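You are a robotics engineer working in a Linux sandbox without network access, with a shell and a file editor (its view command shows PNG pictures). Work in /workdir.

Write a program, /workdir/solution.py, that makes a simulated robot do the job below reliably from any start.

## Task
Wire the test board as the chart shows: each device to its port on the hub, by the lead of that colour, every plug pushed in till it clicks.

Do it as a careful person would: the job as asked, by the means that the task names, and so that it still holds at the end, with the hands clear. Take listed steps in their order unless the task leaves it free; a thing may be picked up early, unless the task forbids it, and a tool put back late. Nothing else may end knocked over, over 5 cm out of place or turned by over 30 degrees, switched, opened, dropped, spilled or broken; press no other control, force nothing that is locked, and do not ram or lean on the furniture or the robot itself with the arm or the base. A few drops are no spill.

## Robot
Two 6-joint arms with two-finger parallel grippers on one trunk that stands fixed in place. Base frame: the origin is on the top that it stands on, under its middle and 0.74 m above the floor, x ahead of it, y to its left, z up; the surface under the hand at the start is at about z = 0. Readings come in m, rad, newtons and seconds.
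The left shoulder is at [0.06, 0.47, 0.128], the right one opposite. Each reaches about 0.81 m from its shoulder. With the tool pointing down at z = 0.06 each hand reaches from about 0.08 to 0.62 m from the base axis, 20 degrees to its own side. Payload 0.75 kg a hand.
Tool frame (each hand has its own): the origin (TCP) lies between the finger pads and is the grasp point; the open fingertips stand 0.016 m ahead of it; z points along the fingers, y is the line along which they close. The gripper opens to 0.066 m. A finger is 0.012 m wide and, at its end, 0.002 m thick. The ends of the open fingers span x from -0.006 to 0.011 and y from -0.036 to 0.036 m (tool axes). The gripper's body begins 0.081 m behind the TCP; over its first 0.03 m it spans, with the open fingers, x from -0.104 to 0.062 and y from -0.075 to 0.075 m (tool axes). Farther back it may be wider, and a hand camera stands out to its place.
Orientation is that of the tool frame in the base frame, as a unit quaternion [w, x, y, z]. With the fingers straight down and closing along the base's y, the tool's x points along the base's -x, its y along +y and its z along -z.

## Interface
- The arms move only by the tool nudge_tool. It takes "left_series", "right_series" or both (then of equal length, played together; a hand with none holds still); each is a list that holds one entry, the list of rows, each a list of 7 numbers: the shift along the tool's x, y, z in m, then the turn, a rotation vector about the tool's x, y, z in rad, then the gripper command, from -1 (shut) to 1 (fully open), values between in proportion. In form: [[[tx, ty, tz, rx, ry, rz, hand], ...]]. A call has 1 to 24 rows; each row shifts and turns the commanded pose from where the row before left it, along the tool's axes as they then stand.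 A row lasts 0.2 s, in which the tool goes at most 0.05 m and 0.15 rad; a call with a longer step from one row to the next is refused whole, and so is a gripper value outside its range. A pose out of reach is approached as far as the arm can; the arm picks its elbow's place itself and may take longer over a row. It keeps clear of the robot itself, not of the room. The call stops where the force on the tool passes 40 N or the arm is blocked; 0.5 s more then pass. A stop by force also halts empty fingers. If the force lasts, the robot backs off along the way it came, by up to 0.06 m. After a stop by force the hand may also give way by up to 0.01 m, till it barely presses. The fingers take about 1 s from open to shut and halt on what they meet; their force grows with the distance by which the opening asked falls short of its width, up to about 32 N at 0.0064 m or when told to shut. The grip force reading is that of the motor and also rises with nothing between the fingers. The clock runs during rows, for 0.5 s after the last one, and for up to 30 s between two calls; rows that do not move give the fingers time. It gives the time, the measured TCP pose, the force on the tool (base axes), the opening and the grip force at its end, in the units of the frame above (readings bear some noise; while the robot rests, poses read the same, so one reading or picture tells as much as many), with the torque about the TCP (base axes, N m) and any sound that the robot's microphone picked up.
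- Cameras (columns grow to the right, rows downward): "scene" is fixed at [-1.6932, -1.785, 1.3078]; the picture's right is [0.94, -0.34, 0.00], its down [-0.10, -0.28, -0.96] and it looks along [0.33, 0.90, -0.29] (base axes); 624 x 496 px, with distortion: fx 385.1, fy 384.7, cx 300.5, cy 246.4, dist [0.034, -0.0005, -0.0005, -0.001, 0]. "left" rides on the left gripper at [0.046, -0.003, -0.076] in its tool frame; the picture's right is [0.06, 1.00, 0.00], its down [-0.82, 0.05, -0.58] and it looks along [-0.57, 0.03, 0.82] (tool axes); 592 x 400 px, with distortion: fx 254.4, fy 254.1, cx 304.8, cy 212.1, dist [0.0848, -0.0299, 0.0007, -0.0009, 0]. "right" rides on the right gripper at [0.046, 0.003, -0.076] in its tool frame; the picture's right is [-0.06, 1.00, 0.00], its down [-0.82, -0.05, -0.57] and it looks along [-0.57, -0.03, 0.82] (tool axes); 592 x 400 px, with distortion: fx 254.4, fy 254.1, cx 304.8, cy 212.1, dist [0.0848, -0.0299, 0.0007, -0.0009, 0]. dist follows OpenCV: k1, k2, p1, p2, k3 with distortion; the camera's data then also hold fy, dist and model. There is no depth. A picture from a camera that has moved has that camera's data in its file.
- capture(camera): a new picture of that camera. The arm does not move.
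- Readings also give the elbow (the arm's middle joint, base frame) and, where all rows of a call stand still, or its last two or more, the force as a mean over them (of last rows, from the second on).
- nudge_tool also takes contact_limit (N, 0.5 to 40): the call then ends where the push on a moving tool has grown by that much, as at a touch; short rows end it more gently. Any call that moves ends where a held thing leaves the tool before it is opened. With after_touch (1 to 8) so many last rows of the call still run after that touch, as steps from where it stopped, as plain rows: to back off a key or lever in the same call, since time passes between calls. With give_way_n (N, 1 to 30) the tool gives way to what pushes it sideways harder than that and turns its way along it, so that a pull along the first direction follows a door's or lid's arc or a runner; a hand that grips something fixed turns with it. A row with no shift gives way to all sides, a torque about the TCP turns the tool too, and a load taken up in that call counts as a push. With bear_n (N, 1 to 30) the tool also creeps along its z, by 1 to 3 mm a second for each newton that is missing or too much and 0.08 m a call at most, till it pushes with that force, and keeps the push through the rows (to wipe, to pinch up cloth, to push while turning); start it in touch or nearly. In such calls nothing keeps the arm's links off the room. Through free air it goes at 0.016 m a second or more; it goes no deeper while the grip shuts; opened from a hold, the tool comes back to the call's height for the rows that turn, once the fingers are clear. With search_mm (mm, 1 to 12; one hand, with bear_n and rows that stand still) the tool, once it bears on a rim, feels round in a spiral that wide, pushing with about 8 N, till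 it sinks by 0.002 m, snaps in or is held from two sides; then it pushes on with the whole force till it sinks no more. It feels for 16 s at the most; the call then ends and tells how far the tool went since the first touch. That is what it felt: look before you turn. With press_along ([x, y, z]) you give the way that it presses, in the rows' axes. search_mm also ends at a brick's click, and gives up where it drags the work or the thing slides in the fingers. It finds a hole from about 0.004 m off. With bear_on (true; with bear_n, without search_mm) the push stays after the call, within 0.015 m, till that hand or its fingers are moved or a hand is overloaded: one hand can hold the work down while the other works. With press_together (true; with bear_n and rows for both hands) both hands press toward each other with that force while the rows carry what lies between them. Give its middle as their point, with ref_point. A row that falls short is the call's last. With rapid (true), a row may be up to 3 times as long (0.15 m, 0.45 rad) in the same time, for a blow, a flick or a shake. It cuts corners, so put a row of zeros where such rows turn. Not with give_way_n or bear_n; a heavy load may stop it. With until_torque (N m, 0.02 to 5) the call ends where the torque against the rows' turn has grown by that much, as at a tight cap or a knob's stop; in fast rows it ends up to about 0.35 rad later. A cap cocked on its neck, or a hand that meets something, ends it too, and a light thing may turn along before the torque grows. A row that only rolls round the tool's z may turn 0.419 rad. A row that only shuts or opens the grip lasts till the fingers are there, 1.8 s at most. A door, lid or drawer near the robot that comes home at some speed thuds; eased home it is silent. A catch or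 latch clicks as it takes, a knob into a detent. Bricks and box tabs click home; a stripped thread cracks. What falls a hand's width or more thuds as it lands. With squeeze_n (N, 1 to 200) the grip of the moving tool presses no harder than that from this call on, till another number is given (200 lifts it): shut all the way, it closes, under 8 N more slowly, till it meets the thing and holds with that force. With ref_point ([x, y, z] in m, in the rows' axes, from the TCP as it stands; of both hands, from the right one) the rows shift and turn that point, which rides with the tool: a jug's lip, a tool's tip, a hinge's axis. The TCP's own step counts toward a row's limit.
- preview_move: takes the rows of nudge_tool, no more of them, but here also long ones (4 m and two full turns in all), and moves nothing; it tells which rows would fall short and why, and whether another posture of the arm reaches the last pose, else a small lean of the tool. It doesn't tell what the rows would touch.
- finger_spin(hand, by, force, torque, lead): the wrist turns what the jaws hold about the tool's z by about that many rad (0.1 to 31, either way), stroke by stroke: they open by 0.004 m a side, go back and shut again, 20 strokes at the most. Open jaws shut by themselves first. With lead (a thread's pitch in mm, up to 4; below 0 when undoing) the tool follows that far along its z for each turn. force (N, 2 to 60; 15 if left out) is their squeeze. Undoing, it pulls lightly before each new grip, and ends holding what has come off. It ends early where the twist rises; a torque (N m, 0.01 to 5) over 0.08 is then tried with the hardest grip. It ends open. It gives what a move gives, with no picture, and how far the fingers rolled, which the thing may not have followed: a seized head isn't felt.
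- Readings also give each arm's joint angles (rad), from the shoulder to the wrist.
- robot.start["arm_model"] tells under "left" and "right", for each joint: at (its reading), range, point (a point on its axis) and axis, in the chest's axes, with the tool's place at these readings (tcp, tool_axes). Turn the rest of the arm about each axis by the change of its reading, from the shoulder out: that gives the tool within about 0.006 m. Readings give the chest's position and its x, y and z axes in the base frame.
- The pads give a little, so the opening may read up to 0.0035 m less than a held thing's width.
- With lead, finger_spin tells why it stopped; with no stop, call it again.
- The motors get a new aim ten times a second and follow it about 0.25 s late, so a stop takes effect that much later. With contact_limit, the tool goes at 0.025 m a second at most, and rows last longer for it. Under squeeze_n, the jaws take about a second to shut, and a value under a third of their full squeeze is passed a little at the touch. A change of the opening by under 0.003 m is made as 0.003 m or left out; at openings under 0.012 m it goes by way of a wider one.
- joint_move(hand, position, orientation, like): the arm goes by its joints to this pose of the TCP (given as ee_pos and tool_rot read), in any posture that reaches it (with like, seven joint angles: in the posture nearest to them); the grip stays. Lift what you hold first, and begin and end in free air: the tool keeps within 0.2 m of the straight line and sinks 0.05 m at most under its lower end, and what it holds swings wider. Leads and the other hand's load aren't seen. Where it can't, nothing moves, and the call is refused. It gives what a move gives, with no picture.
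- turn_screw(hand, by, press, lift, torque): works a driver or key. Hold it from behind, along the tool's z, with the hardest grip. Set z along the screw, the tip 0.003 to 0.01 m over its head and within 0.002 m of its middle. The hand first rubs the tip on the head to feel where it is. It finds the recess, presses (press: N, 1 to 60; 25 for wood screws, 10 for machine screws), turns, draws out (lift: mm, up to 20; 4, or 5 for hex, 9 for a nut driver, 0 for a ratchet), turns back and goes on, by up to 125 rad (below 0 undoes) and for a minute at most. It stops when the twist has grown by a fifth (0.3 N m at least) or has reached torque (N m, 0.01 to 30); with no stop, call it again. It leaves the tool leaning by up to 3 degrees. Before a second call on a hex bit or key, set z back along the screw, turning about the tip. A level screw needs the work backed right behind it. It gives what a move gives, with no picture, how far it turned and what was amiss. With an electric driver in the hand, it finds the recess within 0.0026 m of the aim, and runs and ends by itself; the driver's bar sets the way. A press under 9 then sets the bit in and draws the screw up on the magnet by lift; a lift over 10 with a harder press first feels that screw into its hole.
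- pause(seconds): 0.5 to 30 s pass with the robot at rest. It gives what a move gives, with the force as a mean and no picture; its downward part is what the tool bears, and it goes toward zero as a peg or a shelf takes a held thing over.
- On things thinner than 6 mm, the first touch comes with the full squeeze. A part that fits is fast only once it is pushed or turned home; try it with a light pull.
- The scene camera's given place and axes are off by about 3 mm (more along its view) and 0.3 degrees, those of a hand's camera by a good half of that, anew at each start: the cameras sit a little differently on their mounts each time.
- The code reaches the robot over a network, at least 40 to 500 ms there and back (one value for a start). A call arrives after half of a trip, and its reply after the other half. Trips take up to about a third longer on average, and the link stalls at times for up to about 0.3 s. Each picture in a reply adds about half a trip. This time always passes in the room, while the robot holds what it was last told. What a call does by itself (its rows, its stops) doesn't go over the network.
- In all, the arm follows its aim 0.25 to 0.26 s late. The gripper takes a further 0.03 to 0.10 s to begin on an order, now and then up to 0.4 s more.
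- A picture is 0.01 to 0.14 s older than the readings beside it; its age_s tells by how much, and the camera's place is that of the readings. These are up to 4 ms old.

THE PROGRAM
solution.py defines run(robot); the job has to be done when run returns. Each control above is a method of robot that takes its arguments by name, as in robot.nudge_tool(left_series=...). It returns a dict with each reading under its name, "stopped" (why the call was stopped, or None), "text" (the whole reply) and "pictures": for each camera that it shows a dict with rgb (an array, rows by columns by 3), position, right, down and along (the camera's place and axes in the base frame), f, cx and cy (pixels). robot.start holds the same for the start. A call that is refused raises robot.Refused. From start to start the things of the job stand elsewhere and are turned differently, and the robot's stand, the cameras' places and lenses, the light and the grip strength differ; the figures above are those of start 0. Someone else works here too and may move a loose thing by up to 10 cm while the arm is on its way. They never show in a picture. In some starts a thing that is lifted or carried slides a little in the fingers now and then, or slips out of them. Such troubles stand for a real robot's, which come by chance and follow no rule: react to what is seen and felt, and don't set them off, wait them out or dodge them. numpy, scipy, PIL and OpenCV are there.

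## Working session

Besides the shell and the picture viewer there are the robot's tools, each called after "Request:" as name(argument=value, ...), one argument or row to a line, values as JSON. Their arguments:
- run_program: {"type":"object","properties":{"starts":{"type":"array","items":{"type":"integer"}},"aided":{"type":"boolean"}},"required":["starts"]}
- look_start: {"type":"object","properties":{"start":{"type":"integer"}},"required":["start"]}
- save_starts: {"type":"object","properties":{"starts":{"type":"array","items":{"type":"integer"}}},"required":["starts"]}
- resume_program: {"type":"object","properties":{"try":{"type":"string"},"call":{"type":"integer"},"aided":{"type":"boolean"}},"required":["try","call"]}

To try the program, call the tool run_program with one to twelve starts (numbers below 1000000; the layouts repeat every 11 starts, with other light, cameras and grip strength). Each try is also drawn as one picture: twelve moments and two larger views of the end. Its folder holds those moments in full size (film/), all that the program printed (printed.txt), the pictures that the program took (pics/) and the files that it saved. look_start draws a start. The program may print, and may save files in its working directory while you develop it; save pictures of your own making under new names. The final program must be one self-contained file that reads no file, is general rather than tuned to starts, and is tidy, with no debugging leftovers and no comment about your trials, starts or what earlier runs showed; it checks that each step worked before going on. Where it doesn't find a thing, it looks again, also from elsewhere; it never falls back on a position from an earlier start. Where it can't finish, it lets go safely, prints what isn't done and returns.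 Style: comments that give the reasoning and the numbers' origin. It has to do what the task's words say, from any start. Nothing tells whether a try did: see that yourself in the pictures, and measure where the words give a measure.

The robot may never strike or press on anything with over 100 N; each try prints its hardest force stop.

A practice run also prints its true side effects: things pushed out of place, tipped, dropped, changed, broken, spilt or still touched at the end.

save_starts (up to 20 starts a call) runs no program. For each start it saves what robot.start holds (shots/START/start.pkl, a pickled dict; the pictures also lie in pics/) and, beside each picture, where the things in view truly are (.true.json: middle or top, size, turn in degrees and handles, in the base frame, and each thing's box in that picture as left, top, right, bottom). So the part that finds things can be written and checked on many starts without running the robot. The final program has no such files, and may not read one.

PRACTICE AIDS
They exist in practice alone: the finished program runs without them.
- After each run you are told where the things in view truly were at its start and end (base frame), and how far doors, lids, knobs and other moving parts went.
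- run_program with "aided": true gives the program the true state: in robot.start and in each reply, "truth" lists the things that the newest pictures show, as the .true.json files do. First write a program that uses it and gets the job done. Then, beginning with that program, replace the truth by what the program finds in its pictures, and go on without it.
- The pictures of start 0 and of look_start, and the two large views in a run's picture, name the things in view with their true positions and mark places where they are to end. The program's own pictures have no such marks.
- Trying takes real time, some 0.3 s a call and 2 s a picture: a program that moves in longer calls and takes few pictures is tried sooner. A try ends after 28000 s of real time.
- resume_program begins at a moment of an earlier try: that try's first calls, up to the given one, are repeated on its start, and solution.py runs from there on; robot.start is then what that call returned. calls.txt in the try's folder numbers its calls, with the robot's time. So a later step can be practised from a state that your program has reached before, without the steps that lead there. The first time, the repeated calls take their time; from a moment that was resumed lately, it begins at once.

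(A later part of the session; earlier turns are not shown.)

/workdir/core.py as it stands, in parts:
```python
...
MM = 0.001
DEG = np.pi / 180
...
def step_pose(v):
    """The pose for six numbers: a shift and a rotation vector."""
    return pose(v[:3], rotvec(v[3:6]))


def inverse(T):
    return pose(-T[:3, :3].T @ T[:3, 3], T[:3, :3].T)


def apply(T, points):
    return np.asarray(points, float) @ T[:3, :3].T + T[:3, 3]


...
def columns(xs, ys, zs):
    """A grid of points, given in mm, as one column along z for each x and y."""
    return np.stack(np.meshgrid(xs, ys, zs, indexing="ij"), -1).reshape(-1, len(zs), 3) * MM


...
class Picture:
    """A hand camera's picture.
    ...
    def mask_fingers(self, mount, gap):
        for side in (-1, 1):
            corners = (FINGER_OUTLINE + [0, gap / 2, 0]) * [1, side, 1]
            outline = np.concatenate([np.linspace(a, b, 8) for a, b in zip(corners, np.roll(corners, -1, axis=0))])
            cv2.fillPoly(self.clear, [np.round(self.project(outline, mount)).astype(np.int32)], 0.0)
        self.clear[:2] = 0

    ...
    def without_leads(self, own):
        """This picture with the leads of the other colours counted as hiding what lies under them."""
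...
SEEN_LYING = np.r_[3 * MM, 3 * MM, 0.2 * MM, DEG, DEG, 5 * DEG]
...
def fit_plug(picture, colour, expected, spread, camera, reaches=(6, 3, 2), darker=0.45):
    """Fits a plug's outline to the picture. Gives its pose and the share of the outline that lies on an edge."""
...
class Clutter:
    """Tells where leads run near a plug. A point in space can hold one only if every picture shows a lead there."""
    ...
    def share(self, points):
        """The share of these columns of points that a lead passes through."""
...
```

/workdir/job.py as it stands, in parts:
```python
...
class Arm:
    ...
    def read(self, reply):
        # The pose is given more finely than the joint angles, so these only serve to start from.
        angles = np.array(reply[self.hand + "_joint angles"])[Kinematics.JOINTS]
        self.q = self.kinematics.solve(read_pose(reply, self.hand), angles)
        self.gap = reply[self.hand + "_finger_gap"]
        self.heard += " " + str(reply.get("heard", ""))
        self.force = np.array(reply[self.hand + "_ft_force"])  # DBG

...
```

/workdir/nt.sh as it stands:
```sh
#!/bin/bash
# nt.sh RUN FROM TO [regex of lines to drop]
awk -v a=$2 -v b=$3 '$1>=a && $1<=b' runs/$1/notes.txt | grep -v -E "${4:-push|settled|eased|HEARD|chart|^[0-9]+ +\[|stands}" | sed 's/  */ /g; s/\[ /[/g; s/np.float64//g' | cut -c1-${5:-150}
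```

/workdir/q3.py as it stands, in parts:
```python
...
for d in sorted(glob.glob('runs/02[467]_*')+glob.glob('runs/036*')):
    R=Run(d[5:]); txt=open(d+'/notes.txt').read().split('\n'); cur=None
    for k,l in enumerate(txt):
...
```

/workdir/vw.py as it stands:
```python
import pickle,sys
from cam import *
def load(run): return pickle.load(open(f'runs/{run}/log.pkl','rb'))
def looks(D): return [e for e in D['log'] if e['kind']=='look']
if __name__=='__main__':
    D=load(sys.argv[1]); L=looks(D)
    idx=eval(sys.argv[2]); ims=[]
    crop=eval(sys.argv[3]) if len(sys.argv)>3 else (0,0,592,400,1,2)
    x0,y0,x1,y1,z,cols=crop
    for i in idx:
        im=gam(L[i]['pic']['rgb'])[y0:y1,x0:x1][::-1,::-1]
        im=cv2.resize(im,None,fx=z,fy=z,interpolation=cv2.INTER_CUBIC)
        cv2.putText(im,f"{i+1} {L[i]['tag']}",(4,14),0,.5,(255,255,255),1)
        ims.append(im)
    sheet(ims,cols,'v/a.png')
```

```bash
cd /workdir && ./nt.sh 040_start116 0 400 "push|settled|eased|chart|^[0-9]+ +\[|stands|again|look|back|off \[" 130 | sed -n 8,260p
```

```text
10 seen white [-85.7 -207.7 6.6 -0.1 -27.5] 1.00 [-57.6 -152.6 6.7 -0.6 -27.6] 1.00
11 seen orange [-93. -286.1 6.3 1.1 9.8] 0.99 [-83.3 -347.7 6.4 -1.5 8.1] 0.97
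11 seen white [-85.8 -207.5 6.5 0.1 -27.4] 0.98 [-57.5 -152.2 6.6 0.1 -26.9] 0.98
12 seen orange [-93.2 -286.2 6.8 0.6 9.6] 0.97 [-83.5 -347.9 6.8 -1.2 5.2] 0.90
12 seen purple [-132.1 -109.4 7. 0. -0.1] 0.97
13 seen purple [-131.7 -109. 6.9 0.3 -0.8] 0.95 [-129.5 -46.2 6.7 2.7 2.5] 0.79
13 seen white [-86.2 -207.9 7. 0.1 -27.5] 0.79 [-57.5 -152.6 6.8 0.5 -25.5] 0.96
14 seen red [-66.3 376.4 6.7 0.2 13.2] 1.00 [-51.8 315.9 6.7 0.3 14.8] 1.00
14 seen yellow [-55.8 229.3 6.8 0. -9.3] 0.97 [-66.6 168.1 6.8 0.1 -9.6] 0.97
14 seen blue [-85.4 102.6 6.6 -1.3 22.4] 0.91 [-60.2 46.2 6.8 -0.4 23.1] 0.98
14 seen white [-57.6 -152.5 6.9 0.4 -27.5] 0.96
15 seen red [-51.7 315.9 6.7 0.2 13.4] 1.00
15 seen yellow [-66.6 168.3 6.7 0.1 -9.6] 1.00 [-55.9 229.6 6.7 0. -10.2] 0.97
15 seen blue [-85.4 102.8 6.4 -1.2 23.1] 0.99 [-60.2 46.2 6.7 -0.4 23.5] 0.98
15 ===== blue arm [-85.4 102.8 6.4 -1.2 -0.4 23.1] 18:02:35
16 plan left [12. -1. 0. 28. 0.] clutter 0.0 plain 0.0 bend 1.29
16 grip 0.0137 [0.7 -0.4 10.7 0. -167.5 0.7]
17 held [-0.4 -0.5 0.1 0.4 0.3 0.6] 0.94 [-0.4 -0.5 0. 0.2 0.9 0.7] 0.94 
17 HEARD snap
18 seen red [-51.7 316.3 6.6 0.3 14.9] 1.00
18 seen yellow [-55.9 229.3 7.1 0. -9.1] 0.98 [-66.3 168.2 6.8 -0.1 -9.3] 1.00
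18 seen blue [-54.7 54.5 6.7 0.5 -28.7] 0.99
18 seen white [-57.4 -152.7 6.9 0.7 -27.9] 0.93
18 ===== blue 1 [-54.7 54.5 6.7 0.5 0.6 -28.7] 18:03:28
19 plan left [12. -1. 0. 28. 0.] clutter 0.0 plain 0.0 bend 0.73
19 grip 0.0137 [-0.5 -0. 10.8 0.3 -167.7 1.3]
20 held [-0.2 0.1 0.2 -0.4 0.4 0.8] 0.99 [-0.1 0.1 -0.1 -0.3 2.4 0.7] 0.99 
20 HEARD snap
21 seen red [-66. 376.3 6.6 0.5 13.8] 1.00 [-51.8 315.8 6.7 0.1 13.7] 1.00
21 seen yellow [-66.5 168.1 6.6 0.1 -10.6] 0.82 [-55.9 229.2 6.7 0. -9.8] 0.96
21 ===== yellow drive [-55.9 229.2 6.7 0. -0.3 -9.8] 18:04:28
22 plan left [20. -1. 0. 28. 0.] clutter 0.0 plain 0.0 bend 1.66
22 grip 0.0137 [1.9 -0. 15.1 0.4 -159.3 -0.2]
23 held [-0.7 0.1 -0.5 -0. -0.1 0.2] 1.0 [-0.7 0.1 -0.7 -0. 0.3 0.2] 1.0 
23 HEARD snap
24 seen red [-66.2 376.5 6.5 0.9 13.5] 1.00 [-52.1 315.7 7. 0.1 13.2] 1.00
24 seen yellow [-65.2 168.8 6.8 0.4 -18. ] 0.94
24 ===== yellow 2 [-65.2 168.8 6.8 0.4 -0.3 -18. ] 18:05:12
25 plan left [28. -9. 0. 28. 0.] clutter 0.11 plain 0.24 bend 0.84
25 grip 0.0137 [-1.3 -0.3 21.4 0.2 -150.9 -0.2]
25 put down [-90. 208.8 7. ] 0.84 hooked
26 seen red [-66.1 376.2 6.7 0.3 14. ] 1.00 [-51.7 315.7 7. 0.2 12.9] 0.84
26 seen yellow [-74.9 194.6 6.7 0.5 -27.3] 0.92
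27 seen red [-66.2 376.4 6.7 0.3 13.2] 1.00 [-52.1 315.8 6.9 -0. 13.6] 1.00
27 seen yellow [-75.1 194.8 6.6 0.6 -27.8] 0.91
27 ===== yellow 2 [-75.1 194.8 6.6 0.6 -0.4 -27.8] 18:05:55
28 plan left [28. -5. 0. 28. 0.] clutter 0.0 plain 0.04 bend 0.84
28 grip 0.0137 [-0.1 1.6 17. -0.6 -150.8 0.1]
29 held [-0.4 0.1 -0.1 -0.1 -0.3 0.3] 1.0 [-0.5 0.1 0. -0.1 -0.7 0.3] 1.0 
29 HEARD snap
30 seen red [-66. 376.1 6.4 0.6 14.2] 1.00 [-51.9 315.5 6.5 -0.1 12.7] 1.00
30 ===== red POWER [-51.9 315.5 6.5 -0.1 -0.4 12.7] 18:07:21
31 plan left [20. -1. 0. 28. 0.] clutter 0.0 plain 0.0 bend 1.14
31 grip 0.0137 [1.5 -0.8 13.9 -0.2 -159.1 0.2]
32 held [-0.7 0. -0.2 0.4 -0.3 -0.6] 0.99 [-0.8 0. -0. 0.3 -1. -0.6] 1.0 
32 HEARD snap
33 seen red [-77.2 323.5 6.4 -0.7 59.7] 0.97
34 seen red [-77.1 323.9 6.5 -0.7 59.6] 0.99
34 ===== red battery [-77.1 323.9 6.5 -0.7 -0.7 59.6] 18:08:34
35 wider ({}, 1)
35 plan left [12. -1. 0. 28. 0.] clutter 0.0 plain 0.0 bend 1.73
35 grip 0.0137 [0.4 0.1 13.1 -0.7 -167.4 -0.3]
36 held [-1. -0. 0.2 -0.1 0. 0. ] 0.99 [-1.2 0. 0.6 -0.1 -0.7 0.1] 0.99 
36 HEARD snap
37 seen orange [-93.1 -286.3 6.5 -0.4 8.4] 0.98 [-83.5 -347.7 6.5 -0.2 8.5] 1.00
37 seen white [-85.7 -207.5 6.4 1.1 -26.5] 1.00 [-57.7 -152.2 6.6 0.5 -26.9] 1.00
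37 ===== white camera [-85.7 -207.5 6.4 1.1 -0.7 -26.5] 18:10:13
38 plan right [20. -1. 0. 28. 0.] clutter 0.0 plain 0.0 bend 1.89
38 grip 0.0137 [1.2 1.2 13.2 0.1 -159. 0.5]
39 held [-0.7 0.9 -0.1 -0.2 -0.1 0. ] 0.61 [-0.7 0.8 -0.2 -0.2 -0. 0.2] 0.59 
39 HEARD snap
40 seen orange [-93. -286.1 6.7 0.2 9.2] 0.81 [-83.1 -348. 6.3 0.3 9.9] 1.00
40 seen white [-52.2 -156.6 6.5 -1.1 16.3] 0.99
40 ===== white USB [-52.2 -156.6 6.5 -1.1 -0.4 16.3] 18:11:19
41 plan right [20. -1. 0. 28. 0.] clutter 0.0 plain 0.0 bend 1.42
41 grip 0.014 [1.2 0.1 13.4 -0.2 -159.1 -0.3]
42 held [-0. 0.8 -0.4 0. -0.4 -0.8] 0.9 [0. 0.8 -0.5 0. -0.7 -0.8] 0.88 
42 HEARD snap
43 seen orange [-92.9 -287. 6.4 0.5 9.4] 1.00
43 seen purple [-131.4 -108.8 6.4 -1.4 -2.8] 0.96 [-129.3 -46.7 6.2 -0. -2.3] 0.97
43 ===== purple 4 [-129.3 -46.7 6.2 -0. -0.2 -2.3] 18:12:38
44 plan right [12. -1. 0. 28. 0.] clutter 0.0 plain 0.0 bend 0.95
44 grip 0.014 [1. 1.7 11.8 0.1 -167.1 1.6]
45 held [-0.5 0.7 0.5 -0.6 0.3 0.8] 0.97 [-0.8 0.7 1. -0.6 0. 0.9] 0.97 
45 HEARD snap
46 seen orange [-93. -286.6 6.5 -0.2 8.1] 1.00 [-83.3 -348. 6.6 0.2 8.3] 0.97
46 seen purple [-118.5 -114.8 6.7 1.8 -52. ] 0.84
46 ===== purple sensor [-118.5 -114.8 6.7 1.8 -0.6 -52. ] 18:14:02
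47 plan right [12. -1. 0. 28. 0.] clutter 0.01 plain 0.01 bend 1.62
47 grip 0.0137 [0.2 0. 12.9 0.1 -167.8 -0.7]
48 held [-0.7 0.7 0.8 -0.6 0.5 0.8] 0.9 [-1. 0.7 1.2 -0.5 1.2 0.6] 0.91 
48 HEARD snap
48 HEARD pop
49 seen orange [-92.9 -286.2 6.5 -0.4 8.3] 1.00 [-83.3 -347.7 6.5 -0.4 8.2] 1.00
49 ===== orange LAMP [-92.9 -286.2 6.5 -0.4 -0.4 8.3] 18:16:22
50 wider ({}, 1)
50 plan right [12. -1. 0. 28. 0.] clutter 0.0 plain 0.0 bend 1.42
50 grip 0.0137 [1.2 0. 12.5 0. -167. 0.7]
51 held [-0.3 0.7 -0.2 0.2 -0. 0.3] 0.88 [-0.3 0.7 -0.3 0.1 0.3 0.3] 0.9 
51 HEARD snap
52 seen orange [-78.9 -322. 6.6 0.9 -60.1] 0.98
53 seen orange [-78.5 -322.2 6.3 1.1 -59.5] 0.99
53 ===== orange lamp [-78.5 -322.2 6.3 1.1 -1.1 -59.5] 18:17:34
54 wider ({}, 2)
54 plan right [20. -1. 0. 28. 0.] clutter 0.0 plain 0.0 bend 2.0
54 grip 0.0137 [1.5 -0.3 14.1 -0.1 -159.2 0.2]
55 held [-1.1 0.8 0.5 -0.1 0.7 0.2] 0.77 [-1.3 0.8 0.7 -0. 1.2 0.2] 0.75 
55 HEARD snap
61 wider ({}, 1)
63 INSPECTED {} open {'USB'} unsure {'USB'}
64 seen white [-71. -199.9 6.7 -1.5 92.3] 0.96
65 wider ({}, 2)
65 seen white [-71.2 -199.6 6.2 2.1 -88.5] 1.00
65 ===== white USB [-71.2 -199.6 6.2 2.1 -2.2 -88.5] 18:19:29
66 wider ({}, 1)
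66 FAILED ('white',) the plug is no longer where it was
67 seen white [-71.1 -199.7 6.6 -1.5 92.3] 0.96
68 wider ({}, 2)
68 seen white [-71.1 -199.6 6.3 2. -88.6] 1.00
68 ===== white USB [-71.1 -199.6 6.3 2. -2.1 -88.6] 18:20:00
69 wider ({}, 1)
69 plan rescue right [16. -3. 0. 24. 12.] clutter 0.06 plain 0.09 bend 1.36
70 wider ({}, 1)
70 plan rescue right [16. -3. 0. 24. 12.] clutter 0.01 plain 0.03 bend 1.36
70 grip 0.0137 [0.5 -2.1 16.3 -2.3 -168.1 -7.7]
70 put down [-170. -144.8 7. ] 0.57 
71 seen white [-153. -157.6 6.3 1.9 -69. ] 1.00
72 seen white [-153.1 -157.3 6.2 2.2 -69.6] 0.99
72 ===== white USB [-153.1 -157.3 6.2 2.2 -1.9 -69.6] 18:21:31
73 wider ({}, 0)
73 plan right [12. 2. 0. 21. 0.] clutter 0.04 plain 0.08 bend 1.29
73 grip 0.0129 [4.9 0.3 15. -0.1 -167.6 0.3]
74 held [-2.1 0.7 1.3 -0.2 -0.2 -0. ] 0.79 [-2.6 0.5 5.5 -0. -1.7 0.6] 0.71 
76 held [-0.8 -0. 1.2 -0.2 -0. -0.4] 0.82 [0. -0.5 6.1 0.5 13.8 1.8] 0.74 
77 put down [-90. -85. 7.] 0.2 
78 seen white [-88.3 -95.8 12.3 24.5 10.9] 0.92
78 ===== white USB [-88.3 -95.8 12.3 24.5 -13.5 10.9] 18:23:31
79 plan right [12. 2. 0. 21. 0.] clutter 0.0 plain 0.07 bend 1.29
79 pinched 0.0187
79 grip 0.0187 [3.8 -0.2 17.2 3.5 160.1 -70.7]
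79 put down [-150. -123.6 7. ] 0.16 
80 seen white [-121.7 -158.9 6.7 -0. -3.2] 0.80
81 ===== white USB [-121.7 -158.9 6.7 -0. -0.1 -3.2] 18:24:25
82 wider ({}, 1)
82 plan right [36. -9. 0. 28. 0.] clutter 0.14 plain 0.33 bend 1.64
82 grip 0.0129 [-0.9 -0.8 22.6 -0.4 -143.8 -0.8]
82 put down [-190. -160.5 7. ] 2.34 hooked
83 seen white [-89.4 -188.6 7.1 -0.4 19.3] 0.65
84 seen white [-96.4 -190.9 6.5 -1.3 12.3] 0.72
84 ===== white USB [-96.4 -190.9 6.5 -1.3 -0.6 12.3] 18:25:13
85 wider ({}, 0)
85 plan right [28. -1. 0. 28. 0.] clutter 0.08 plain 0.14 bend 1.54
85 grip 0.0133 [3.3 0. 17.4 0.2 -152. 0.7]
86 held [-1.2 0.3 0.6 -0.6 -0.1 0.9] 0.55 [-3.8 0.1 2.6 1. -8.5 0.2] 0.7 
88 held [-0.8 0.3 0.6 0.4 -0.2 0.2] 0.62 [-2.5 0.2 1.5 0.7 -11.6 -0.2] 0.8 
89 put down [-90. -85. 7.] 0.45 
95 wider ({}, 1)
97 INSPECTED {'LAMP': (2.2)} open {'USB'} unsure {'USB', 'LAMP'}
99 seen white [-122.3 -106.4 7.1 -0.6 116.2] 0.99
100 seen white [-120.8 -106.1 7. -0.4 115.3] 1.00
100 ===== white USB [-120.8 -106.1 7. -0.4 1. 115.3] 18:29:26
101 plan rescue right [28. 0. -155. 38. 0.] clutter 0.05 plain 0.34 bend 1.54
102 plan rescue right [28. 0. -155. 38. 0.] clutter 0.08 plain 0.24 bend 1.54
102 grip 0.014 [4.4 -0.4 15.3 -164.5 -36.3 40.9]
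102 put down [-90. -69.8 7. ] 1.8 hooked
103 seen white [-86.9 -71.7 7.8 2.3 103. ] 0.91
103 ===== white USB [-86.9 -71.7 7.8 2.3 1.1 103. ] 18:30:16
104 plan right [4. 2. 0. 28. 0.] clutter 0.04 plain 0.26 bend 1.15
105 plan right [4. -1. 0. 28. 0.] clutter 0.04 plain 0.06 bend 1.15
105 grip 0.014 [-0.1 -1. 14. -0.2 -179.3 -15.2]
106 held [1.2 0.4 -0.5 0.4 0.1 -0.4] 0.72 [2.2 -0.1 -0.4 0.4 39.5 2.2] 0.74 
107 wider ({}, 0)
108 held [-0.7 0. -1.4 0.2 0.1 0.6] 0.56 [0.2 0.2 -3.4 -0.3 20.4 0.3] 0.86 
109 put down [-150. -105. 7.] 0.62 
110 seen white [-141.5 -120.8 7.1 -1.6 40.8] 0.76
110 ===== white USB [-141.5 -120.8 7.1 -1.6 -0.8 40.8] 18:32:42
111 FAILED ('white',) the plug is no longer where it was
112 seen white [-128.8 -118.8 7. -0.5 -65.7] 0.62
113 seen white [-142. -120.5 7.5 0.8 41.8] 0.75
113 ===== white USB [-142. -120.5 7.5 0.8 0.3 41.8] 18:33:00
114 plan right [12. -1. 0. 21. 0.] clutter 0.05 plain 0.08 bend 1.3
114 grip 0.0144 [1.8 -0.7 16.3 -3.4 -163.1 -26.9]
115 held [1.3 -0.2 0.7 4.6 -0.1 -0.6] 0.5 [1. -0.2 4.3 5.5 9.4 -1.7] 0.86 SLID
115 put down [-90. -85. 7.] 0.7 
116 seen white [-111.2 -106.2 14.9 13.1 54.1] 0.90
117 seen white [-110.8 -105.2 15.4 18. 58.5] 0.86
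117 ===== white USB [-110.8 -105.2 15.4 18. -8.5 58.5] 18:34:01
118 plan right [4. 2. 0. 21. 0.] clutter 0.08 plain 0.18 bend 1.15
118 grip 0.0144 [3.3 0.9 15.3 7.6 155.3 -48.6]
119 held [1.7 1.1 0.9 -0.4 0.4 -2.9] 0.3 [4.1 0.1 0.7 3.2 36. -1.6] 0.54 
119 STOPPED stopped in row 3 (right hand): the force on the tool passed its limit at 40 N (the readings are from after the stop); 
119 FAILED ('white',) stopped in row 3 (right hand): the force on the tool passed its limit at 40 N (the readings are from after t
120 seen white [-87.1 -101.8 11. 33.5 30.8] 0.88
121 seen white [-86.8 -101.7 11.1 33.8 31.3] 0.90
121 ===== white USB [-86.8 -101.7 11.1 33.8 7. 31.3] 18:35:46
122 plan right [12. -5. 0. 21. 0.] clutter 0.13 plain 0.16 bend 1.3
122 grip 0.0129 [-2.7 -0.7 17.1 6.7 -156.4 64.6]
122 put down [-90. -80.4 7. ] 1.77 hooked
123 plan right [12. -1. 0. 28. 0.] clutter 0.0 plain 0.0 bend 1.43
123 grip 0.014 [-0.8 0.9 12.3 2.2 -166.2 17.2]
123 STOPPED stopped in row 10 (right hand): the force on the tool passed its limit at 40 N (the readings are from after the stop);
123 STOPPED stopped in row 4 (right hand): the force on the tool passed its limit at 40 N (the readings are from after the stop); 
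129 wider ({}, 1)
131 INSPECTED {} open {'USB'} unsure {'USB'}
132 seen white [-104.8 -102.2 13.7 20.7 54.1] 0.91
133 seen white [-104.6 -101.5 15.3 18.9 55.1] 0.88
133 ===== white USB [-104.6 -101.5 15.3 18.9 -4. 55.1] 18:38:08
134 plan rescue right [-8. 2. 0. 21. 0.] clutter 0.05 plain 0.2 bend 0.87
134 grip 0.0144 [2.1 1.3 15.9 10.7 149. -54.2]
134 put down [-170. -140.4 7. ] 0.42 
135 seen white [-160.4 -145.7 6.8 -3. 53. ] 0.84
135 ===== white USB [-160.4 -145.7 6.8 -3. -1.6 53. ] 18:39:01
136 plan right [20. -1. 0. 28. 0.] clutter 0.01 plain 0.09 bend 1.43
136 grip 0.014 [0.9 -0.1 13.5 -4.4 -156.3 -23.7]
137 held [0.5 1.2 1.3 -0.2 -0.2 -2.5] 0.51 [0.2 0.5 6.9 0. 13.4 0.5] 0.9 SLID
137 put down [-170. -125. 7.] 0.83 
138 seen white [-157.3 -133.5 6.7 -2.7 46.5] 0.85
138 ===== white USB [-157.3 -133.5 6.7 -2.7 -1. 46.5] 18:40:06
139 plan right [20. -5. 0. 28. 0.] clutter 0.04 plain 0.15 bend 1.43
139 grip 0.014 [1.7 -0.5 19.5 -8.1 -144.9 -28.2]
140 held [-0.1 0.2 1.7 2.9 0.3 -1.2] 0.96 [-1. 0.1 3.7 3. -1.7 -1.2] 1.0 
140 HEARD snap
146 wider ({}, 1)
146 INSPECTED {} open set() unsure set()
```

View /workdir/runs/040_start116/film.png

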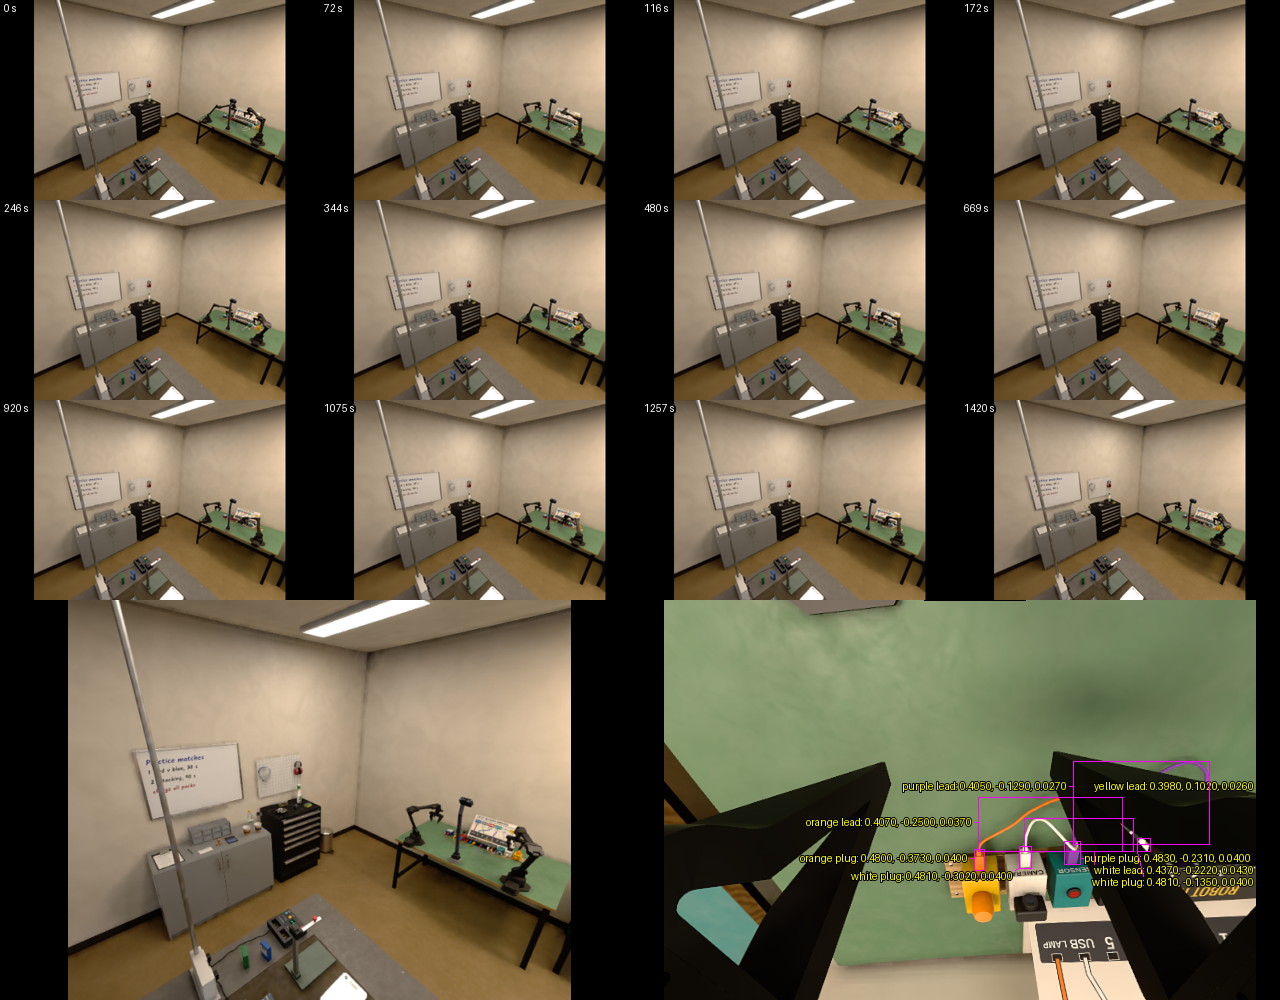

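```bash
cd /workdir && ./nt.sh 040_start116 46 49 "XXXX" 150; cat vm.py | head -30; python vm.py "[('040_start116',k) for k in (42,45,46,47,48,62)]" "(0,0,592,400,1,3)"
```

```text
46 seen orange [-93. -286.6 6.5 -0.2 8.1] 1.00 [-83.3 -348. 6.6 0.2 8.3] 0.97
46 seen purple [-118.5 -114.8 6.7 1.8 -52. ] 0.84
46 ===== purple sensor [-118.5 -114.8 6.7 1.8 -0.6 -52. ] 18:14:02
47 again [0.1 -0.3 -0.1 -0.3 0.5 -2. ] [(0.96)]
47 plan right [12. -1. 0. 28. 0.] clutter 0.01 plain 0.01 bend 1.62
47 settled 0 [0.8 -0. 1.8 0.2 -0.3 -0.2] [0.8 0.3 3.6]
47 settled 1 [-0.9 0.2 -0.4 -0.3 0.1 -0. ] [-4.2 -4.3 0.1]
47 grip 0.0137 [0.2 0. 12.9 0.1 -167.8 -0.7]
47 back 0 [0.03, 0.01, 0.0, 0.0, 0.0]
48 look front ['sensor'] [0.2 -0.1 0.1 -0. -0. -0. ]
48 held [-0.7 0.7 0.8 -0.6 0.5 0.8] 0.9 [-1. 0.7 1.2 -0.5 1.2 0.6] 0.91 
48 settled 1 [-0. -0.1 -0. -0.1 0.2 0.3] [-4.7 -2.1 -1. ]
48 push 7 [-10.6 -0.3 -0.3 0.1 0.1 0.2] [-6.2 -2.1 0.1] 27
48 push 12 [-7.6 -1.1 -0.3 0.2 -0.2 -0.3] [-12.1 -3.8 0.4] 27
48 push 17 [-4.3 -1. -0.2 0.5 -0.4 -0.1] [-15.7 -2.3 -2.1] 27
48 HEARD snap
48 pushed [1.3 -1.2 -0.6 0.8 -0.7 -0.2] [-16.7 1.4 -0.6]
48 eased [1.4 -0.7 -0.8 1. -0.7 -0.2] [0.3 0.8 2.6]
48 HEARD pop
49 seen orange [-92.9 -286.2 6.5 -0.4 8.3] 1.00 [-83.3 -347.7 6.5 -0.4 8.2] 1.00
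49 ===== orange LAMP [-92.9 -286.2 6.5 -0.4 -0.4 8.3] 18:16:22
"""vm.py "[(run,look),...]" crop : looks (numbered as in the notes) of several runs"""
import sys
from vw import *
x0,y0,x1,y1,z,cols=eval(sys.argv[2]); ims=[]; C={}
for run,n in eval(sys.argv[1]):
    if run not in C: C[run]=looks(load(run))
    e=C[run][n-1]; im=cv2.resize(gam(e['pic']['rgb'])[y0:y1,x0:x1][::-1,::-1],None,fx=z,fy=z,interpolation=cv2.INTER_CUBIC)
    cv2.putText(im,f"{run[:3]}_{run.split('start')[1]} {n} {e['tag']}",(4,14),0,.5,(255,255,255),1); ims.append(im)
sheet(ims,cols,'v/a.png')
```

View /workdir/v/a.png

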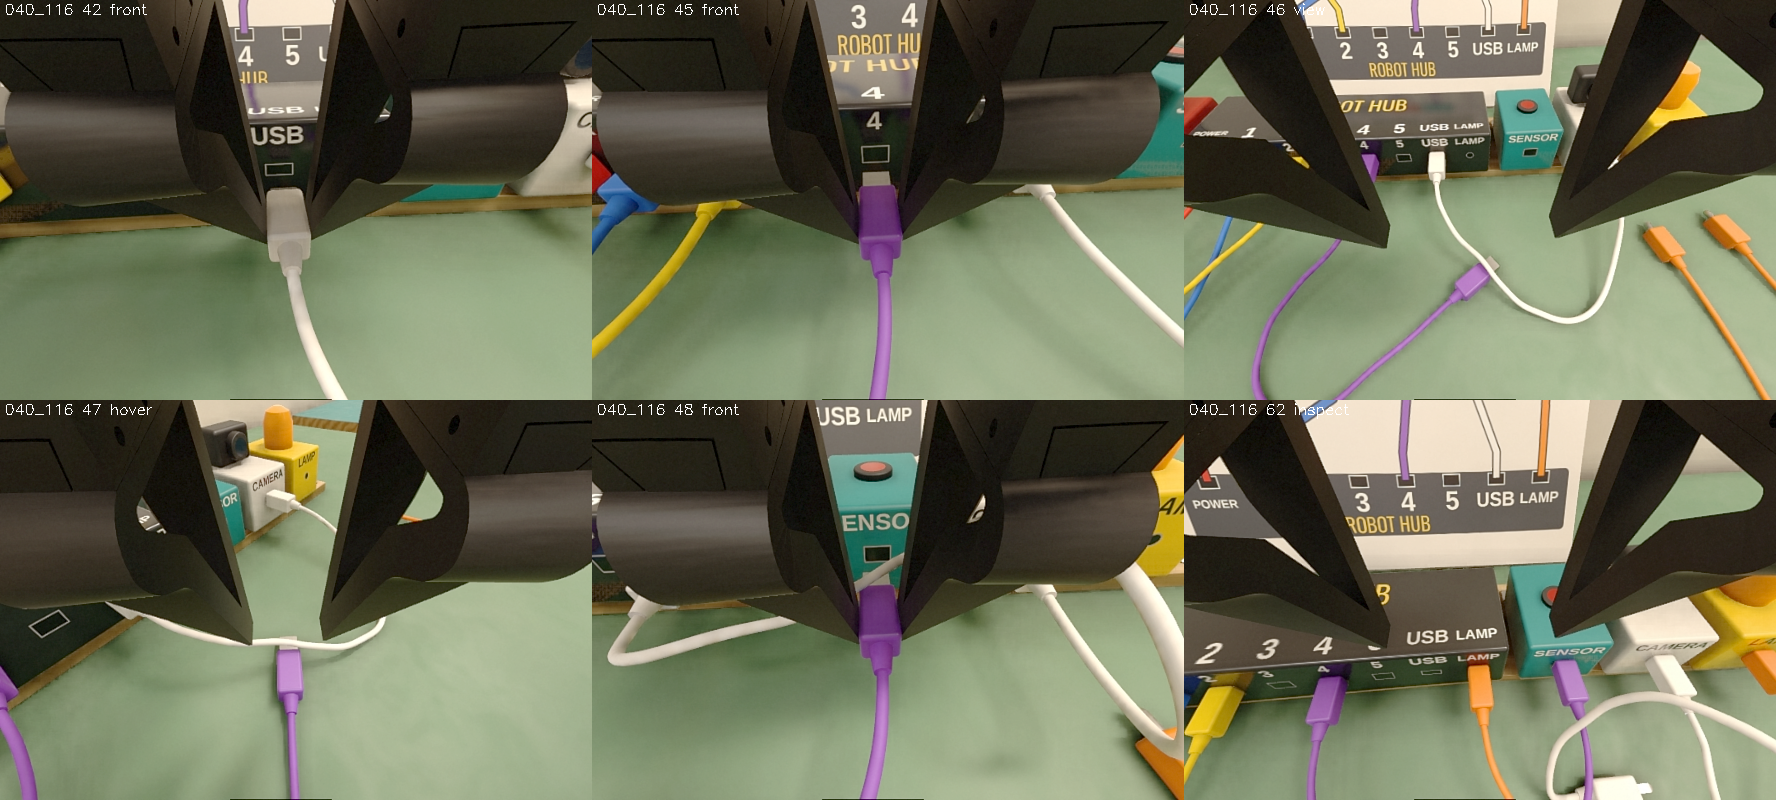

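```bash
cd /workdir && for r in runs/03[6-9]_* runs/040_*; do [ -f $r/notes.txt ] && grep -H -E "  back |HEARD pop" $r/notes.txt | grep -v "\[0.0, 0.0, 0.0, 0.0, 0.0\]" | sed 's/runs\///; s/\/notes.txt//; s/  */ /g'; done | awk '{print}' | head -150; cat vw.py
```

```text
036_start209:18 back 0 [0.0, 0.0, 0.0, 0.01, 0.06]
036_start209:25 back 0 [0.0, 0.0, 0.0, 0.0, 0.14]
036_start209:31 back 45 [0.59, 0.36, 0.1, 0.01, 0.1]
036_start209:41 back 0 [0.0, 0.0, 0.0, 0.01, 0.09]
036_start209:44 back 0 [0.0, 0.0, 0.0, 0.0, 0.01]
036_start209:50 back 0 [0.0, 0.0, 0.0, 0.0, 0.01]
036_start209:62 back 0 [0.0, 0.0, 0.02, 0.04, 0.04]
037_start69:30 back 0 [0.0, 0.0, 0.0, 0.1, 0.16]
037_start69:37 back 15 [0.07, 0.0, 0.0, 0.0, 0.01]
037_start69:49 back 15 [0.16, 0.01, 0.0, 0.0, 0.0]
037_start69:58 back 0 [0.0, 0.0, 0.0, 0.0, 0.01]
037_start69:62 back 0 [0.01, 0.05, 0.12, 0.23, 0.41]
037_start72:27 back 30 [0.47, 0.15, 0.01, 0.0, 0.0]
037_start72:49 back 30 [0.04, 0.02, 0.0, 0.0, 0.0]
037_start72:56 back 0 [0.0, 0.0, 0.0, 0.0, 0.01]
037_start74:20 back 0 [0.0, 0.0, 0.0, 0.0, 0.01]
037_start74:29 back 30 [0.52, 0.13, 0.0, 0.0, 0.0]
037_start74:32 back 0 [0.0, 0.0, 0.0, 0.0, 0.01]
037_start74:41 back 30 [0.11, 0.02, 0.0, 0.0, 0.03]
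037_start74:47 back 60 [0.12, 0.31, 0.29, 0.05, 0.0]
037_start74:50 back 15 [0.05, 0.0, 0.0, 0.0, 0.04]
037_start74:53 back 0 [0.0, 0.0, 0.0, 0.0, 0.05]
037_start74:56 back 0 [0.0, 0.0, 0.08, 0.32, 0.54]
037_start77:18 back 0 [0.0, 0.0, 0.0, 0.01, 0.05]
037_start77:21 back 0 [0.0, 0.0, 0.0, 0.0, 0.01]
037_start77:28 back 15 [0.16, 0.0, 0.0, 0.0, 0.04]
037_start77:38 back 0 [0.0, 0.0, 0.0, 0.04, 0.13]
037_start77:41 back 0 [0.0, 0.0, 0.0, 0.0, 0.01]
037_start77:54 back 0 [0.0, 0.0, 0.0, 0.0, 0.02]
037_start78:17 back 0 [0.0, 0.0, 0.0, 0.07, 0.28]
037_start78:21 back 0 [0.0, 0.0, 0.0, 0.0, 0.12]
037_start78:25 back 60 [0.1, 0.12, 0.11, 0.06, 0.0]
037_start78:29 back 0 [0.0, 0.0, 0.0, 0.0, 0.02]
037_start78:35 back 30 [0.31, 0.07, 0.0, 0.0, 0.0]
037_start78:38 back 0 [0.0, 0.0, 0.0, 0.12, 0.37]
037_start78:42 back 0 [0.0, 0.0, 0.02, 0.09, 0.09]
037_start78:48 back 15 [0.13, 0.0, 0.0, 0.0, 0.0]
037_start78:58 back 15 [0.03, 0.0, 0.0, 0.0, 0.0]
037_start78:61 back 0 [0.0, 0.0, 0.0, 0.0, 0.01]
038_start209:23 back 0 [0.0, 0.01, 0.04, 0.1, 0.19]
038_start209:27 back 30 [0.33, 0.05, 0.0, 0.0, 0.0]
039_start55:21 back 0 [0.01, 0.0, 0.0, 0.0, 0.12]
039_start55:28 back 30 [0.07, 0.07, 0.0, 0.0, 0.21]
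039_start55:31 back 0 [0.0, 0.0, 0.0, 0.04, 0.16]
039_start55:34 back 0 [0.0, 0.0, 0.0, 0.0, 0.01]
039_start55:41 back 0 [0.0, 0.0, 0.0, 0.0, 0.01]
039_start55:51 back 0 [0.0, 0.0, 0.0, 0.01, 0.05]
039_start55:55 back 0 [0.14, 0.34, 0.49, 0.43, 0.2]
039_start55:55 HEARD pop
039_start55:63 back 0 [0.0, 0.02, 0.07, 0.13, 0.13]
039_start55:66 back 30 [0.41, 0.16, 0.02, 0.08, 0.08]
039_start55:70 back 0 [0.0, 0.01, 0.06, 0.06, 0.07]
039_start55:86 back 0 [0.0, 0.0, 0.0, 0.07, 0.28]
039_start56:25 back 0 [0.0, 0.0, 0.02, 0.04, 0.12]
039_start56:28 back 0 [0.0, 0.02, 0.16, 0.36, 0.64]
039_start56:31 back 0 [0.0, 0.0, 0.03, 0.13, 0.34]
039_start56:35 back 0 [0.0, 0.19, 0.21, 0.27, 0.11]
039_start56:38 back 45 [0.09, 0.09, 0.05, 0.0, 0.0]
039_start56:42 back 0 [0.03, 0.02, 0.0, 0.01, 0.02]
039_start56:48 back 30 [0.37, 0.11, 0.0, 0.0, 0.0]
039_start56:53 back 0 [0.0, 0.04, 0.16, 0.21, 0.16]
039_start56:58 HEARD pop
039_start56:61 HEARD pop
039_start56:63 back 30 [0.09, 0.06, 0.01, 0.0, 0.12]
039_start56:70 back 15 [0.07, 0.0, 0.0, 0.0, 0.03]
039_start56:89 back 0 [0.0, 0.0, 0.0, 0.0, 0.07]
039_start57:24 back 0 [0.0, 0.0, 0.0, 0.01, 0.1]
039_start57:28 back 0 [0.0, 0.0, 0.0, 0.0, 0.11]
039_start57:31 back 0 [0.0, 0.0, 0.0, 0.0, 0.13]
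039_start57:35 back 15 [0.06, 0.0, 0.0, 0.0, 0.03]
039_start57:42 back 30 [0.22, 0.13, 0.0, 0.02, 0.02]
039_start57:48 back 30 [0.31, 0.06, 0.0, 0.0, 0.01]
039_start57:51 back 45 [0.14, 0.21, 0.21, 0.0, 0.0]
039_start57:53 back 15 [0.17, 0.0, 0.0, 0.0, 0.0]
039_start57:57 back 60 [0.18, 0.36, 0.44, 0.19, 0.04]
039_start57:59 back 0 [0.0, 0.0, 0.0, 0.0, 0.11]
039_start58:72 back 0 [0.0, 0.0, 0.0, 0.02, 0.26]
039_start58:85 back 0 [0.0, 0.0, 0.0, 0.0, 0.01]
039_start58:99 back 15 [0.02, 0.0, 0.0, 0.02, 0.19]
039_start58:102 back 30 [0.37, 0.1, 0.01, 0.18, 0.33]
039_start58:105 HEARD pop
039_start58:111 back 60 [0.6, 0.41, 0.33, 0.18, 0.07]
039_start58:122 back 0 [0.0, 0.13, 0.13, 0.0, 0.18]
039_start58:126 HEARD pop
039_start58:141 back 45 [0.55, 0.39, 0.29, 0.22, 0.24]
039_start58:153 back 0 [0.0, 0.03, 0.19, 0.29, 0.3]
039_start58:156 back 0 [0.0, 0.0, 0.0, 0.0, 0.12]
039_start58:159 back 0 [0.0, 0.0, 0.0, 0.0, 0.04]
039_start59:29 back 0 [0.0, 0.0, 0.0, 0.0, 0.01]
039_start59:32 back 15 [0.23, 0.0, 0.0, 0.0, 0.0]
039_start59:36 back 0 [0.0, 0.0, 0.0, 0.0, 0.02]
039_start59:42 back 45 [0.54, 0.22, 0.05, 0.0, 0.0]
039_start59:55 back 15 [0.08, 0.0, 0.08, 0.08, 0.02]
039_start60:33 back 15 [0.05, 0.0, 0.0, 0.0, 0.01]
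039_start60:40 back 45 [0.5, 0.31, 0.05, 0.0, 0.0]
039_start60:43 back 30 [0.42, 0.21, 0.01, 0.0, 0.0]
039_start60:46 back 0 [0.0, 0.0, 0.0, 0.0, 0.05]
039_start60:52 back 45 [0.21, 0.21, 0.11, 0.01, 0.06]
039_start60:54 back 30 [0.09, 0.05, 0.0, 0.0, 0.1]
039_start61:29 back 0 [0.0, 0.0, 0.0, 0.1, 0.27]
039_start61:32 back 0 [0.0, 0.0, 0.0, 0.0, 0.13]
039_start61:38 back 15 [0.18, 0.0, 0.0, 0.0, 0.0]
039_start61:47 back 30 [0.37, 0.11, 0.0, 0.0, 0.0]
039_start61:54 back 0 [0.0, 0.0, 0.0, 0.0, 0.01]
039_start62:21 back 0 [0.0, 0.0, 0.0, 0.01, 0.13]
039_start62:27 back 15 [0.05, 0.0, 0.0, 0.0, 0.01]
039_start62:32 back 0 [0.0, 0.0, 0.0, 0.0, 0.13]
039_start62:42 back 15 [0.08, 0.0, 0.0, 0.0, 0.1]
039_start62:44 back 0 [0.0, 0.0, 0.0, 0.01, 0.03]
039_start62:47 back 45 [0.56, 0.32, 0.04, 0.0, 0.0]
039_start62:50 back 0 [0.0, 0.0, 0.0, 0.0, 0.03]
039_start62:57 back 15 [0.29, 0.01, 0.0, 0.0, 0.0]
039_start62:63 back 45 [0.34, 0.22, 0.09, 0.0, 0.0]
039_start62:66 back 0 [0.0, 0.0, 0.0, 0.0, 0.04]
039_start63:20 back 0 [0.0, 0.0, 0.0, 0.0, 0.01]
039_start63:23 back 30 [0.45, 0.08, 0.0, 0.0, 0.0]
039_start63:26 back 0 [0.0, 0.0, 0.0, 0.0, 0.04]
039_start63:37 back 30 [0.51, 0.14, 0.0, 0.0, 0.0]
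039_start63:41 back 30 [0.15, 0.04, 0.0, 0.0, 0.04]
039_start63:44 back 30 [0.05, 0.05, 0.01, 0.0, 0.0]
039_start63:50 back 0 [0.0, 0.0, 0.0, 0.0, 0.07]
039_start63:53 back 0 [0.0, 0.0, 0.08, 0.35, 0.53]
039_start64:28 back 0 [0.0, 0.0, 0.0, 0.0, 0.01]
039_start64:38 back 0 [0.0, 0.0, 0.0, 0.07, 0.44]
039_start64:62 back 0 [0.0, 0.0, 0.0, 0.0, 0.11]
039_start64:65 back 0 [0.0, 0.0, 0.0, 0.02, 0.13]
039_start64:69 back 0 [0.01, 0.0, 0.14, 0.18, 0.16]
039_start64:73 back 0 [0.0, 0.0, 0.1, 0.16, 0.13]
039_start64:86 HEARD pop
039_start64:88 back 0 [0.0, 0.0, 0.0, 0.01, 0.24]
039_start64:100 back 0 [0.0, 0.0, 0.1, 0.1, 0.03]
039_start65:19 back 0 [0.0, 0.0, 0.0, 0.0, 0.01]
039_start65:29 back 0 [0.0, 0.0, 0.0, 0.0, 0.11]
039_start65:36 HEARD pop
039_start65:38 back 0 [0.08, 0.13, 0.1, 0.05, 0.07]
039_start65:40 back 0 [0.0, 0.0, 0.0, 0.0, 0.01]
039_start65:47 back 30 [0.47, 0.16, 0.0, 0.0, 0.0]
039_start65:50 back 45 [0.3, 0.31, 0.14, 0.0, 0.0]
039_start65:52 back 0 [0.01, 0.0, 0.0, 0.0, 0.0]
039_start65:55 back 0 [0.0, 0.0, 0.0, 0.0, 0.01]
039_start65:58 back 45 [0.07, 0.07, 0.02, 0.0, 0.0]
039_start65:74 back 0 [0.0, 0.0, 0.0, 0.15, 0.15]
040_start110:18 back 0 [0.0, 0.0, 0.0, 0.01, 0.06]
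040_start110:21 back 0 [0.0, 0.0, 0.0, 0.0, 0.01]
040_start110:28 back 15 [0.17, 0.0, 0.0, 0.0, 0.03]
040_start110:38 back 0 [0.0, 0.0, 0.0, 0.02, 0.11]
040_start110:54 back 0 [0.0, 0.0, 0.0, 0.0, 0.02]
040_start111:17 back 0 [0.0, 0.0, 0.0, 0.06, 0.29]
040_start111:21 back 0 [0.0, 0.0, 0.0, 0.0, 0.08]
040_start111:29 back 0 [0.0, 0.0, 0.0, 0.0, 0.01]
import pickle,sys
from cam import *
def load(run): return pickle.load(open(f'runs/{run}/log.pkl','rb'))
def looks(D): return [e for e in D['log'] if e['kind']=='look']
if __name__=='__main__':
    D=load(sys.argv[1]); L=looks(D)
    idx=eval(sys.argv[2]); ims=[]
    crop=eval(sys.argv[3]) if len(sys.argv)>3 else (0,0,592,400,1,2)
    x0,y0,x1,y1,z,cols=crop
    for i in idx:
        im=gam(L[i]['pic']['rgb'])[y0:y1,x0:x1][::-1,::-1]
        im=cv2.resize(im,None,fx=z,fy=z,interpolation=cv2.INTER_CUBIC)
        cv2.putText(im,f"{i+1} {L[i]['tag']}",(4,14),0,.5,(255,255,255),1)
        ims.append(im)
    sheet(ims,cols,'v/a.png')
```

```bash
cd /workdir && cat > /tmp/t_back.py <<'EOF'
import sys,re,glob; sys.path.insert(0,'/workdir')
import core; from core import *
from vw import load, looks
core.note=lambda *a:None
def pic(e,mount):
    p=Picture(e['pic']); p.mask_fingers(mount,e['gap']); p.pose=e['pose']; return p
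for run in sys.argv[1:]:
    D=load(run); L=looks(D); lines=open(f'runs/{run}/notes.txt').read().splitlines()
    cur=None
    for ln in lines:
        m=re.match(r'(\d+) ===== (\w+) (\w+) \[(.*?)\]',ln)
        if m: cur=(int(m[1]),m[2],np.array(m[4].split(),float))
        m=re.match(r'(\d+) +back (\d+) (.*)',ln)
        if m and cur:
            n0,colour,v=cur; n1=int(m[1])
            if L[n1-1]['tag']!='hover': continue
            es=L[n0-1:n1]
            mount=inverse(es[-1]['tool'])@es[-1]['pose']
            ps=[pic(e,mount) for e in es if e['hand']==es[-1]['hand']]
            plug=step_pose(np.r_[v[:3]*MM,v[3:]*DEG])
            plug,sh=fit_plug(ps[-1].without_leads(colour),colour,plug,SEEN_LYING,ps[-1].pose)
            c=Clutter(colour,plug,ps)
            out=[]
            for half,front,k in ((8,29,1000),(12,31,1500)):
                ab=[c.share(apply(plug,columns(np.arange(-8,front,2.5)-b,np.arange(-half,half+1,2),np.arange(8,70,4)))) for b in (0,15,30,45,60)]
                out.append((15*int(np.argmin(np.array(ab)+np.arange(5)*15/k)),np.round(ab,2).tolist()))
            if out[0][0]!=out[1][0]: print(run,n1,colour,m[2],out)
EOF
python /tmp/t_back.py 040_start116 040_start110 040_start111 040_start113 037_start69 037_start72 037_start74 037_start77 037_start78 039_start55 039_start56 039_start62 039_start63 2>&1 | cut -c1-170
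```

```text
040_start116 28 yellow 30 [(30, [0.32, 0.08, 0.0, 0.0, 0.0]), (45, [0.32, 0.14, 0.01, 0.0, 0.0])]
040_start116 47 purple 0 [(0, [0.03, 0.01, 0.0, 0.0, 0.0]), (30, [0.07, 0.07, 0.0, 0.0, 0.01])]
040_start116 114 white 0 [(0, [0.1, 0.09, 0.14, 0.07, 0.07]), (45, [0.12, 0.1, 0.14, 0.06, 0.06])]
040_start111 35 purple 30 [(30, [0.34, 0.07, 0.0, 0.0, 0.0]), (45, [0.36, 0.15, 0.03, 0.0, 0.0])]
040_start111 42 purple 30 [(30, [0.43, 0.13, 0.01, 0.0, 0.0]), (60, [0.38, 0.22, 0.09, 0.02, 0.0])]
040_start111 65 red 15 [(0, [0.01, 0.0, 0.0, 0.0, 0.0]), (15, [0.01, 0.0, 0.0, 0.0, 0.0])]
040_start113 47 purple 30 [(30, [0.21, 0.04, 0.0, 0.0, 0.0]), (45, [0.24, 0.1, 0.02, 0.0, 0.0])]
037_start69 49 purple 15 [(30, [0.16, 0.02, 0.0, 0.0, 0.0]), (45, [0.2, 0.07, 0.02, 0.0, 0.0])]
037_start72 27 yellow 30 [(30, [0.5, 0.18, 0.01, 0.0, 0.0]), (45, [0.48, 0.24, 0.05, 0.0, 0.0])]
037_start74 41 white 30 [(15, [0.1, 0.01, 0.0, 0.0, 0.04]), (30, [0.09, 0.06, 0.0, 0.0, 0.02])]
037_start78 25 white 60 [(0, [0.06, 0.1, 0.11, 0.04, 0.0]), (60, [0.18, 0.15, 0.11, 0.04, 0.0])]
037_start78 35 purple 30 [(30, [0.33, 0.07, 0.0, 0.0, 0.0]), (45, [0.36, 0.16, 0.05, 0.0, 0.0])]
037_start78 48 yellow 15 [(15, [0.16, 0.0, 0.0, 0.0, 0.01]), (30, [0.15, 0.02, 0.0, 0.0, 0.02])]
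037_start78 58 red 15 [(0, [0.01, 0.0, 0.0, 0.0, 0.0]), (15, [0.02, 0.0, 0.0, 0.0, 0.0])]
039_start55 21 purple 0 [(0, [0.01, 0.0, 0.0, 0.0, 0.12]), (15, [0.02, 0.0, 0.0, 0.0, 0.09])]
039_start56 48 purple 30 [(30, [0.33, 0.07, 0.0, 0.0, 0.0]), (45, [0.36, 0.16, 0.05, 0.0, 0.0])]
039_start56 66 yellow 0 [(0, [0.01, 0.0, 0.0, 0.0, 0.0]), (15, [0.04, 0.0, 0.0, 0.0, 0.0])]
039_start62 42 white 15 [(15, [0.07, 0.0, 0.0, 0.0, 0.08]), (30, [0.07, 0.01, 0.0, 0.01, 0.12])]
039_start62 57 red 15 [(15, [0.28, 0.01, 0.0, 0.0, 0.01]), (30, [0.29, 0.05, 0.0, 0.0, 0.0])]
039_start62 63 purple 45 [(45, [0.37, 0.31, 0.16, 0.01, 0.0]), (60, [0.4, 0.3, 0.17, 0.03, 0.0])]
039_start62 66 purple 0 [(0, [0.0, 0.0, 0.0, 0.0, 0.04]), (15, [0.04, 0.0, 0.0, 0.0, 0.03])]
039_start63 23 blue 30 [(30, [0.49, 0.12, 0.0, 0.0, 0.0]), (45, [0.48, 0.18, 0.02, 0.0, 0.0])]
039_start63 44 red 30 [(30, [0.05, 0.05, 0.01, 0.0, 0.0]), (45, [0.03, 0.03, 0.01, 0.0, 0.0])]
```

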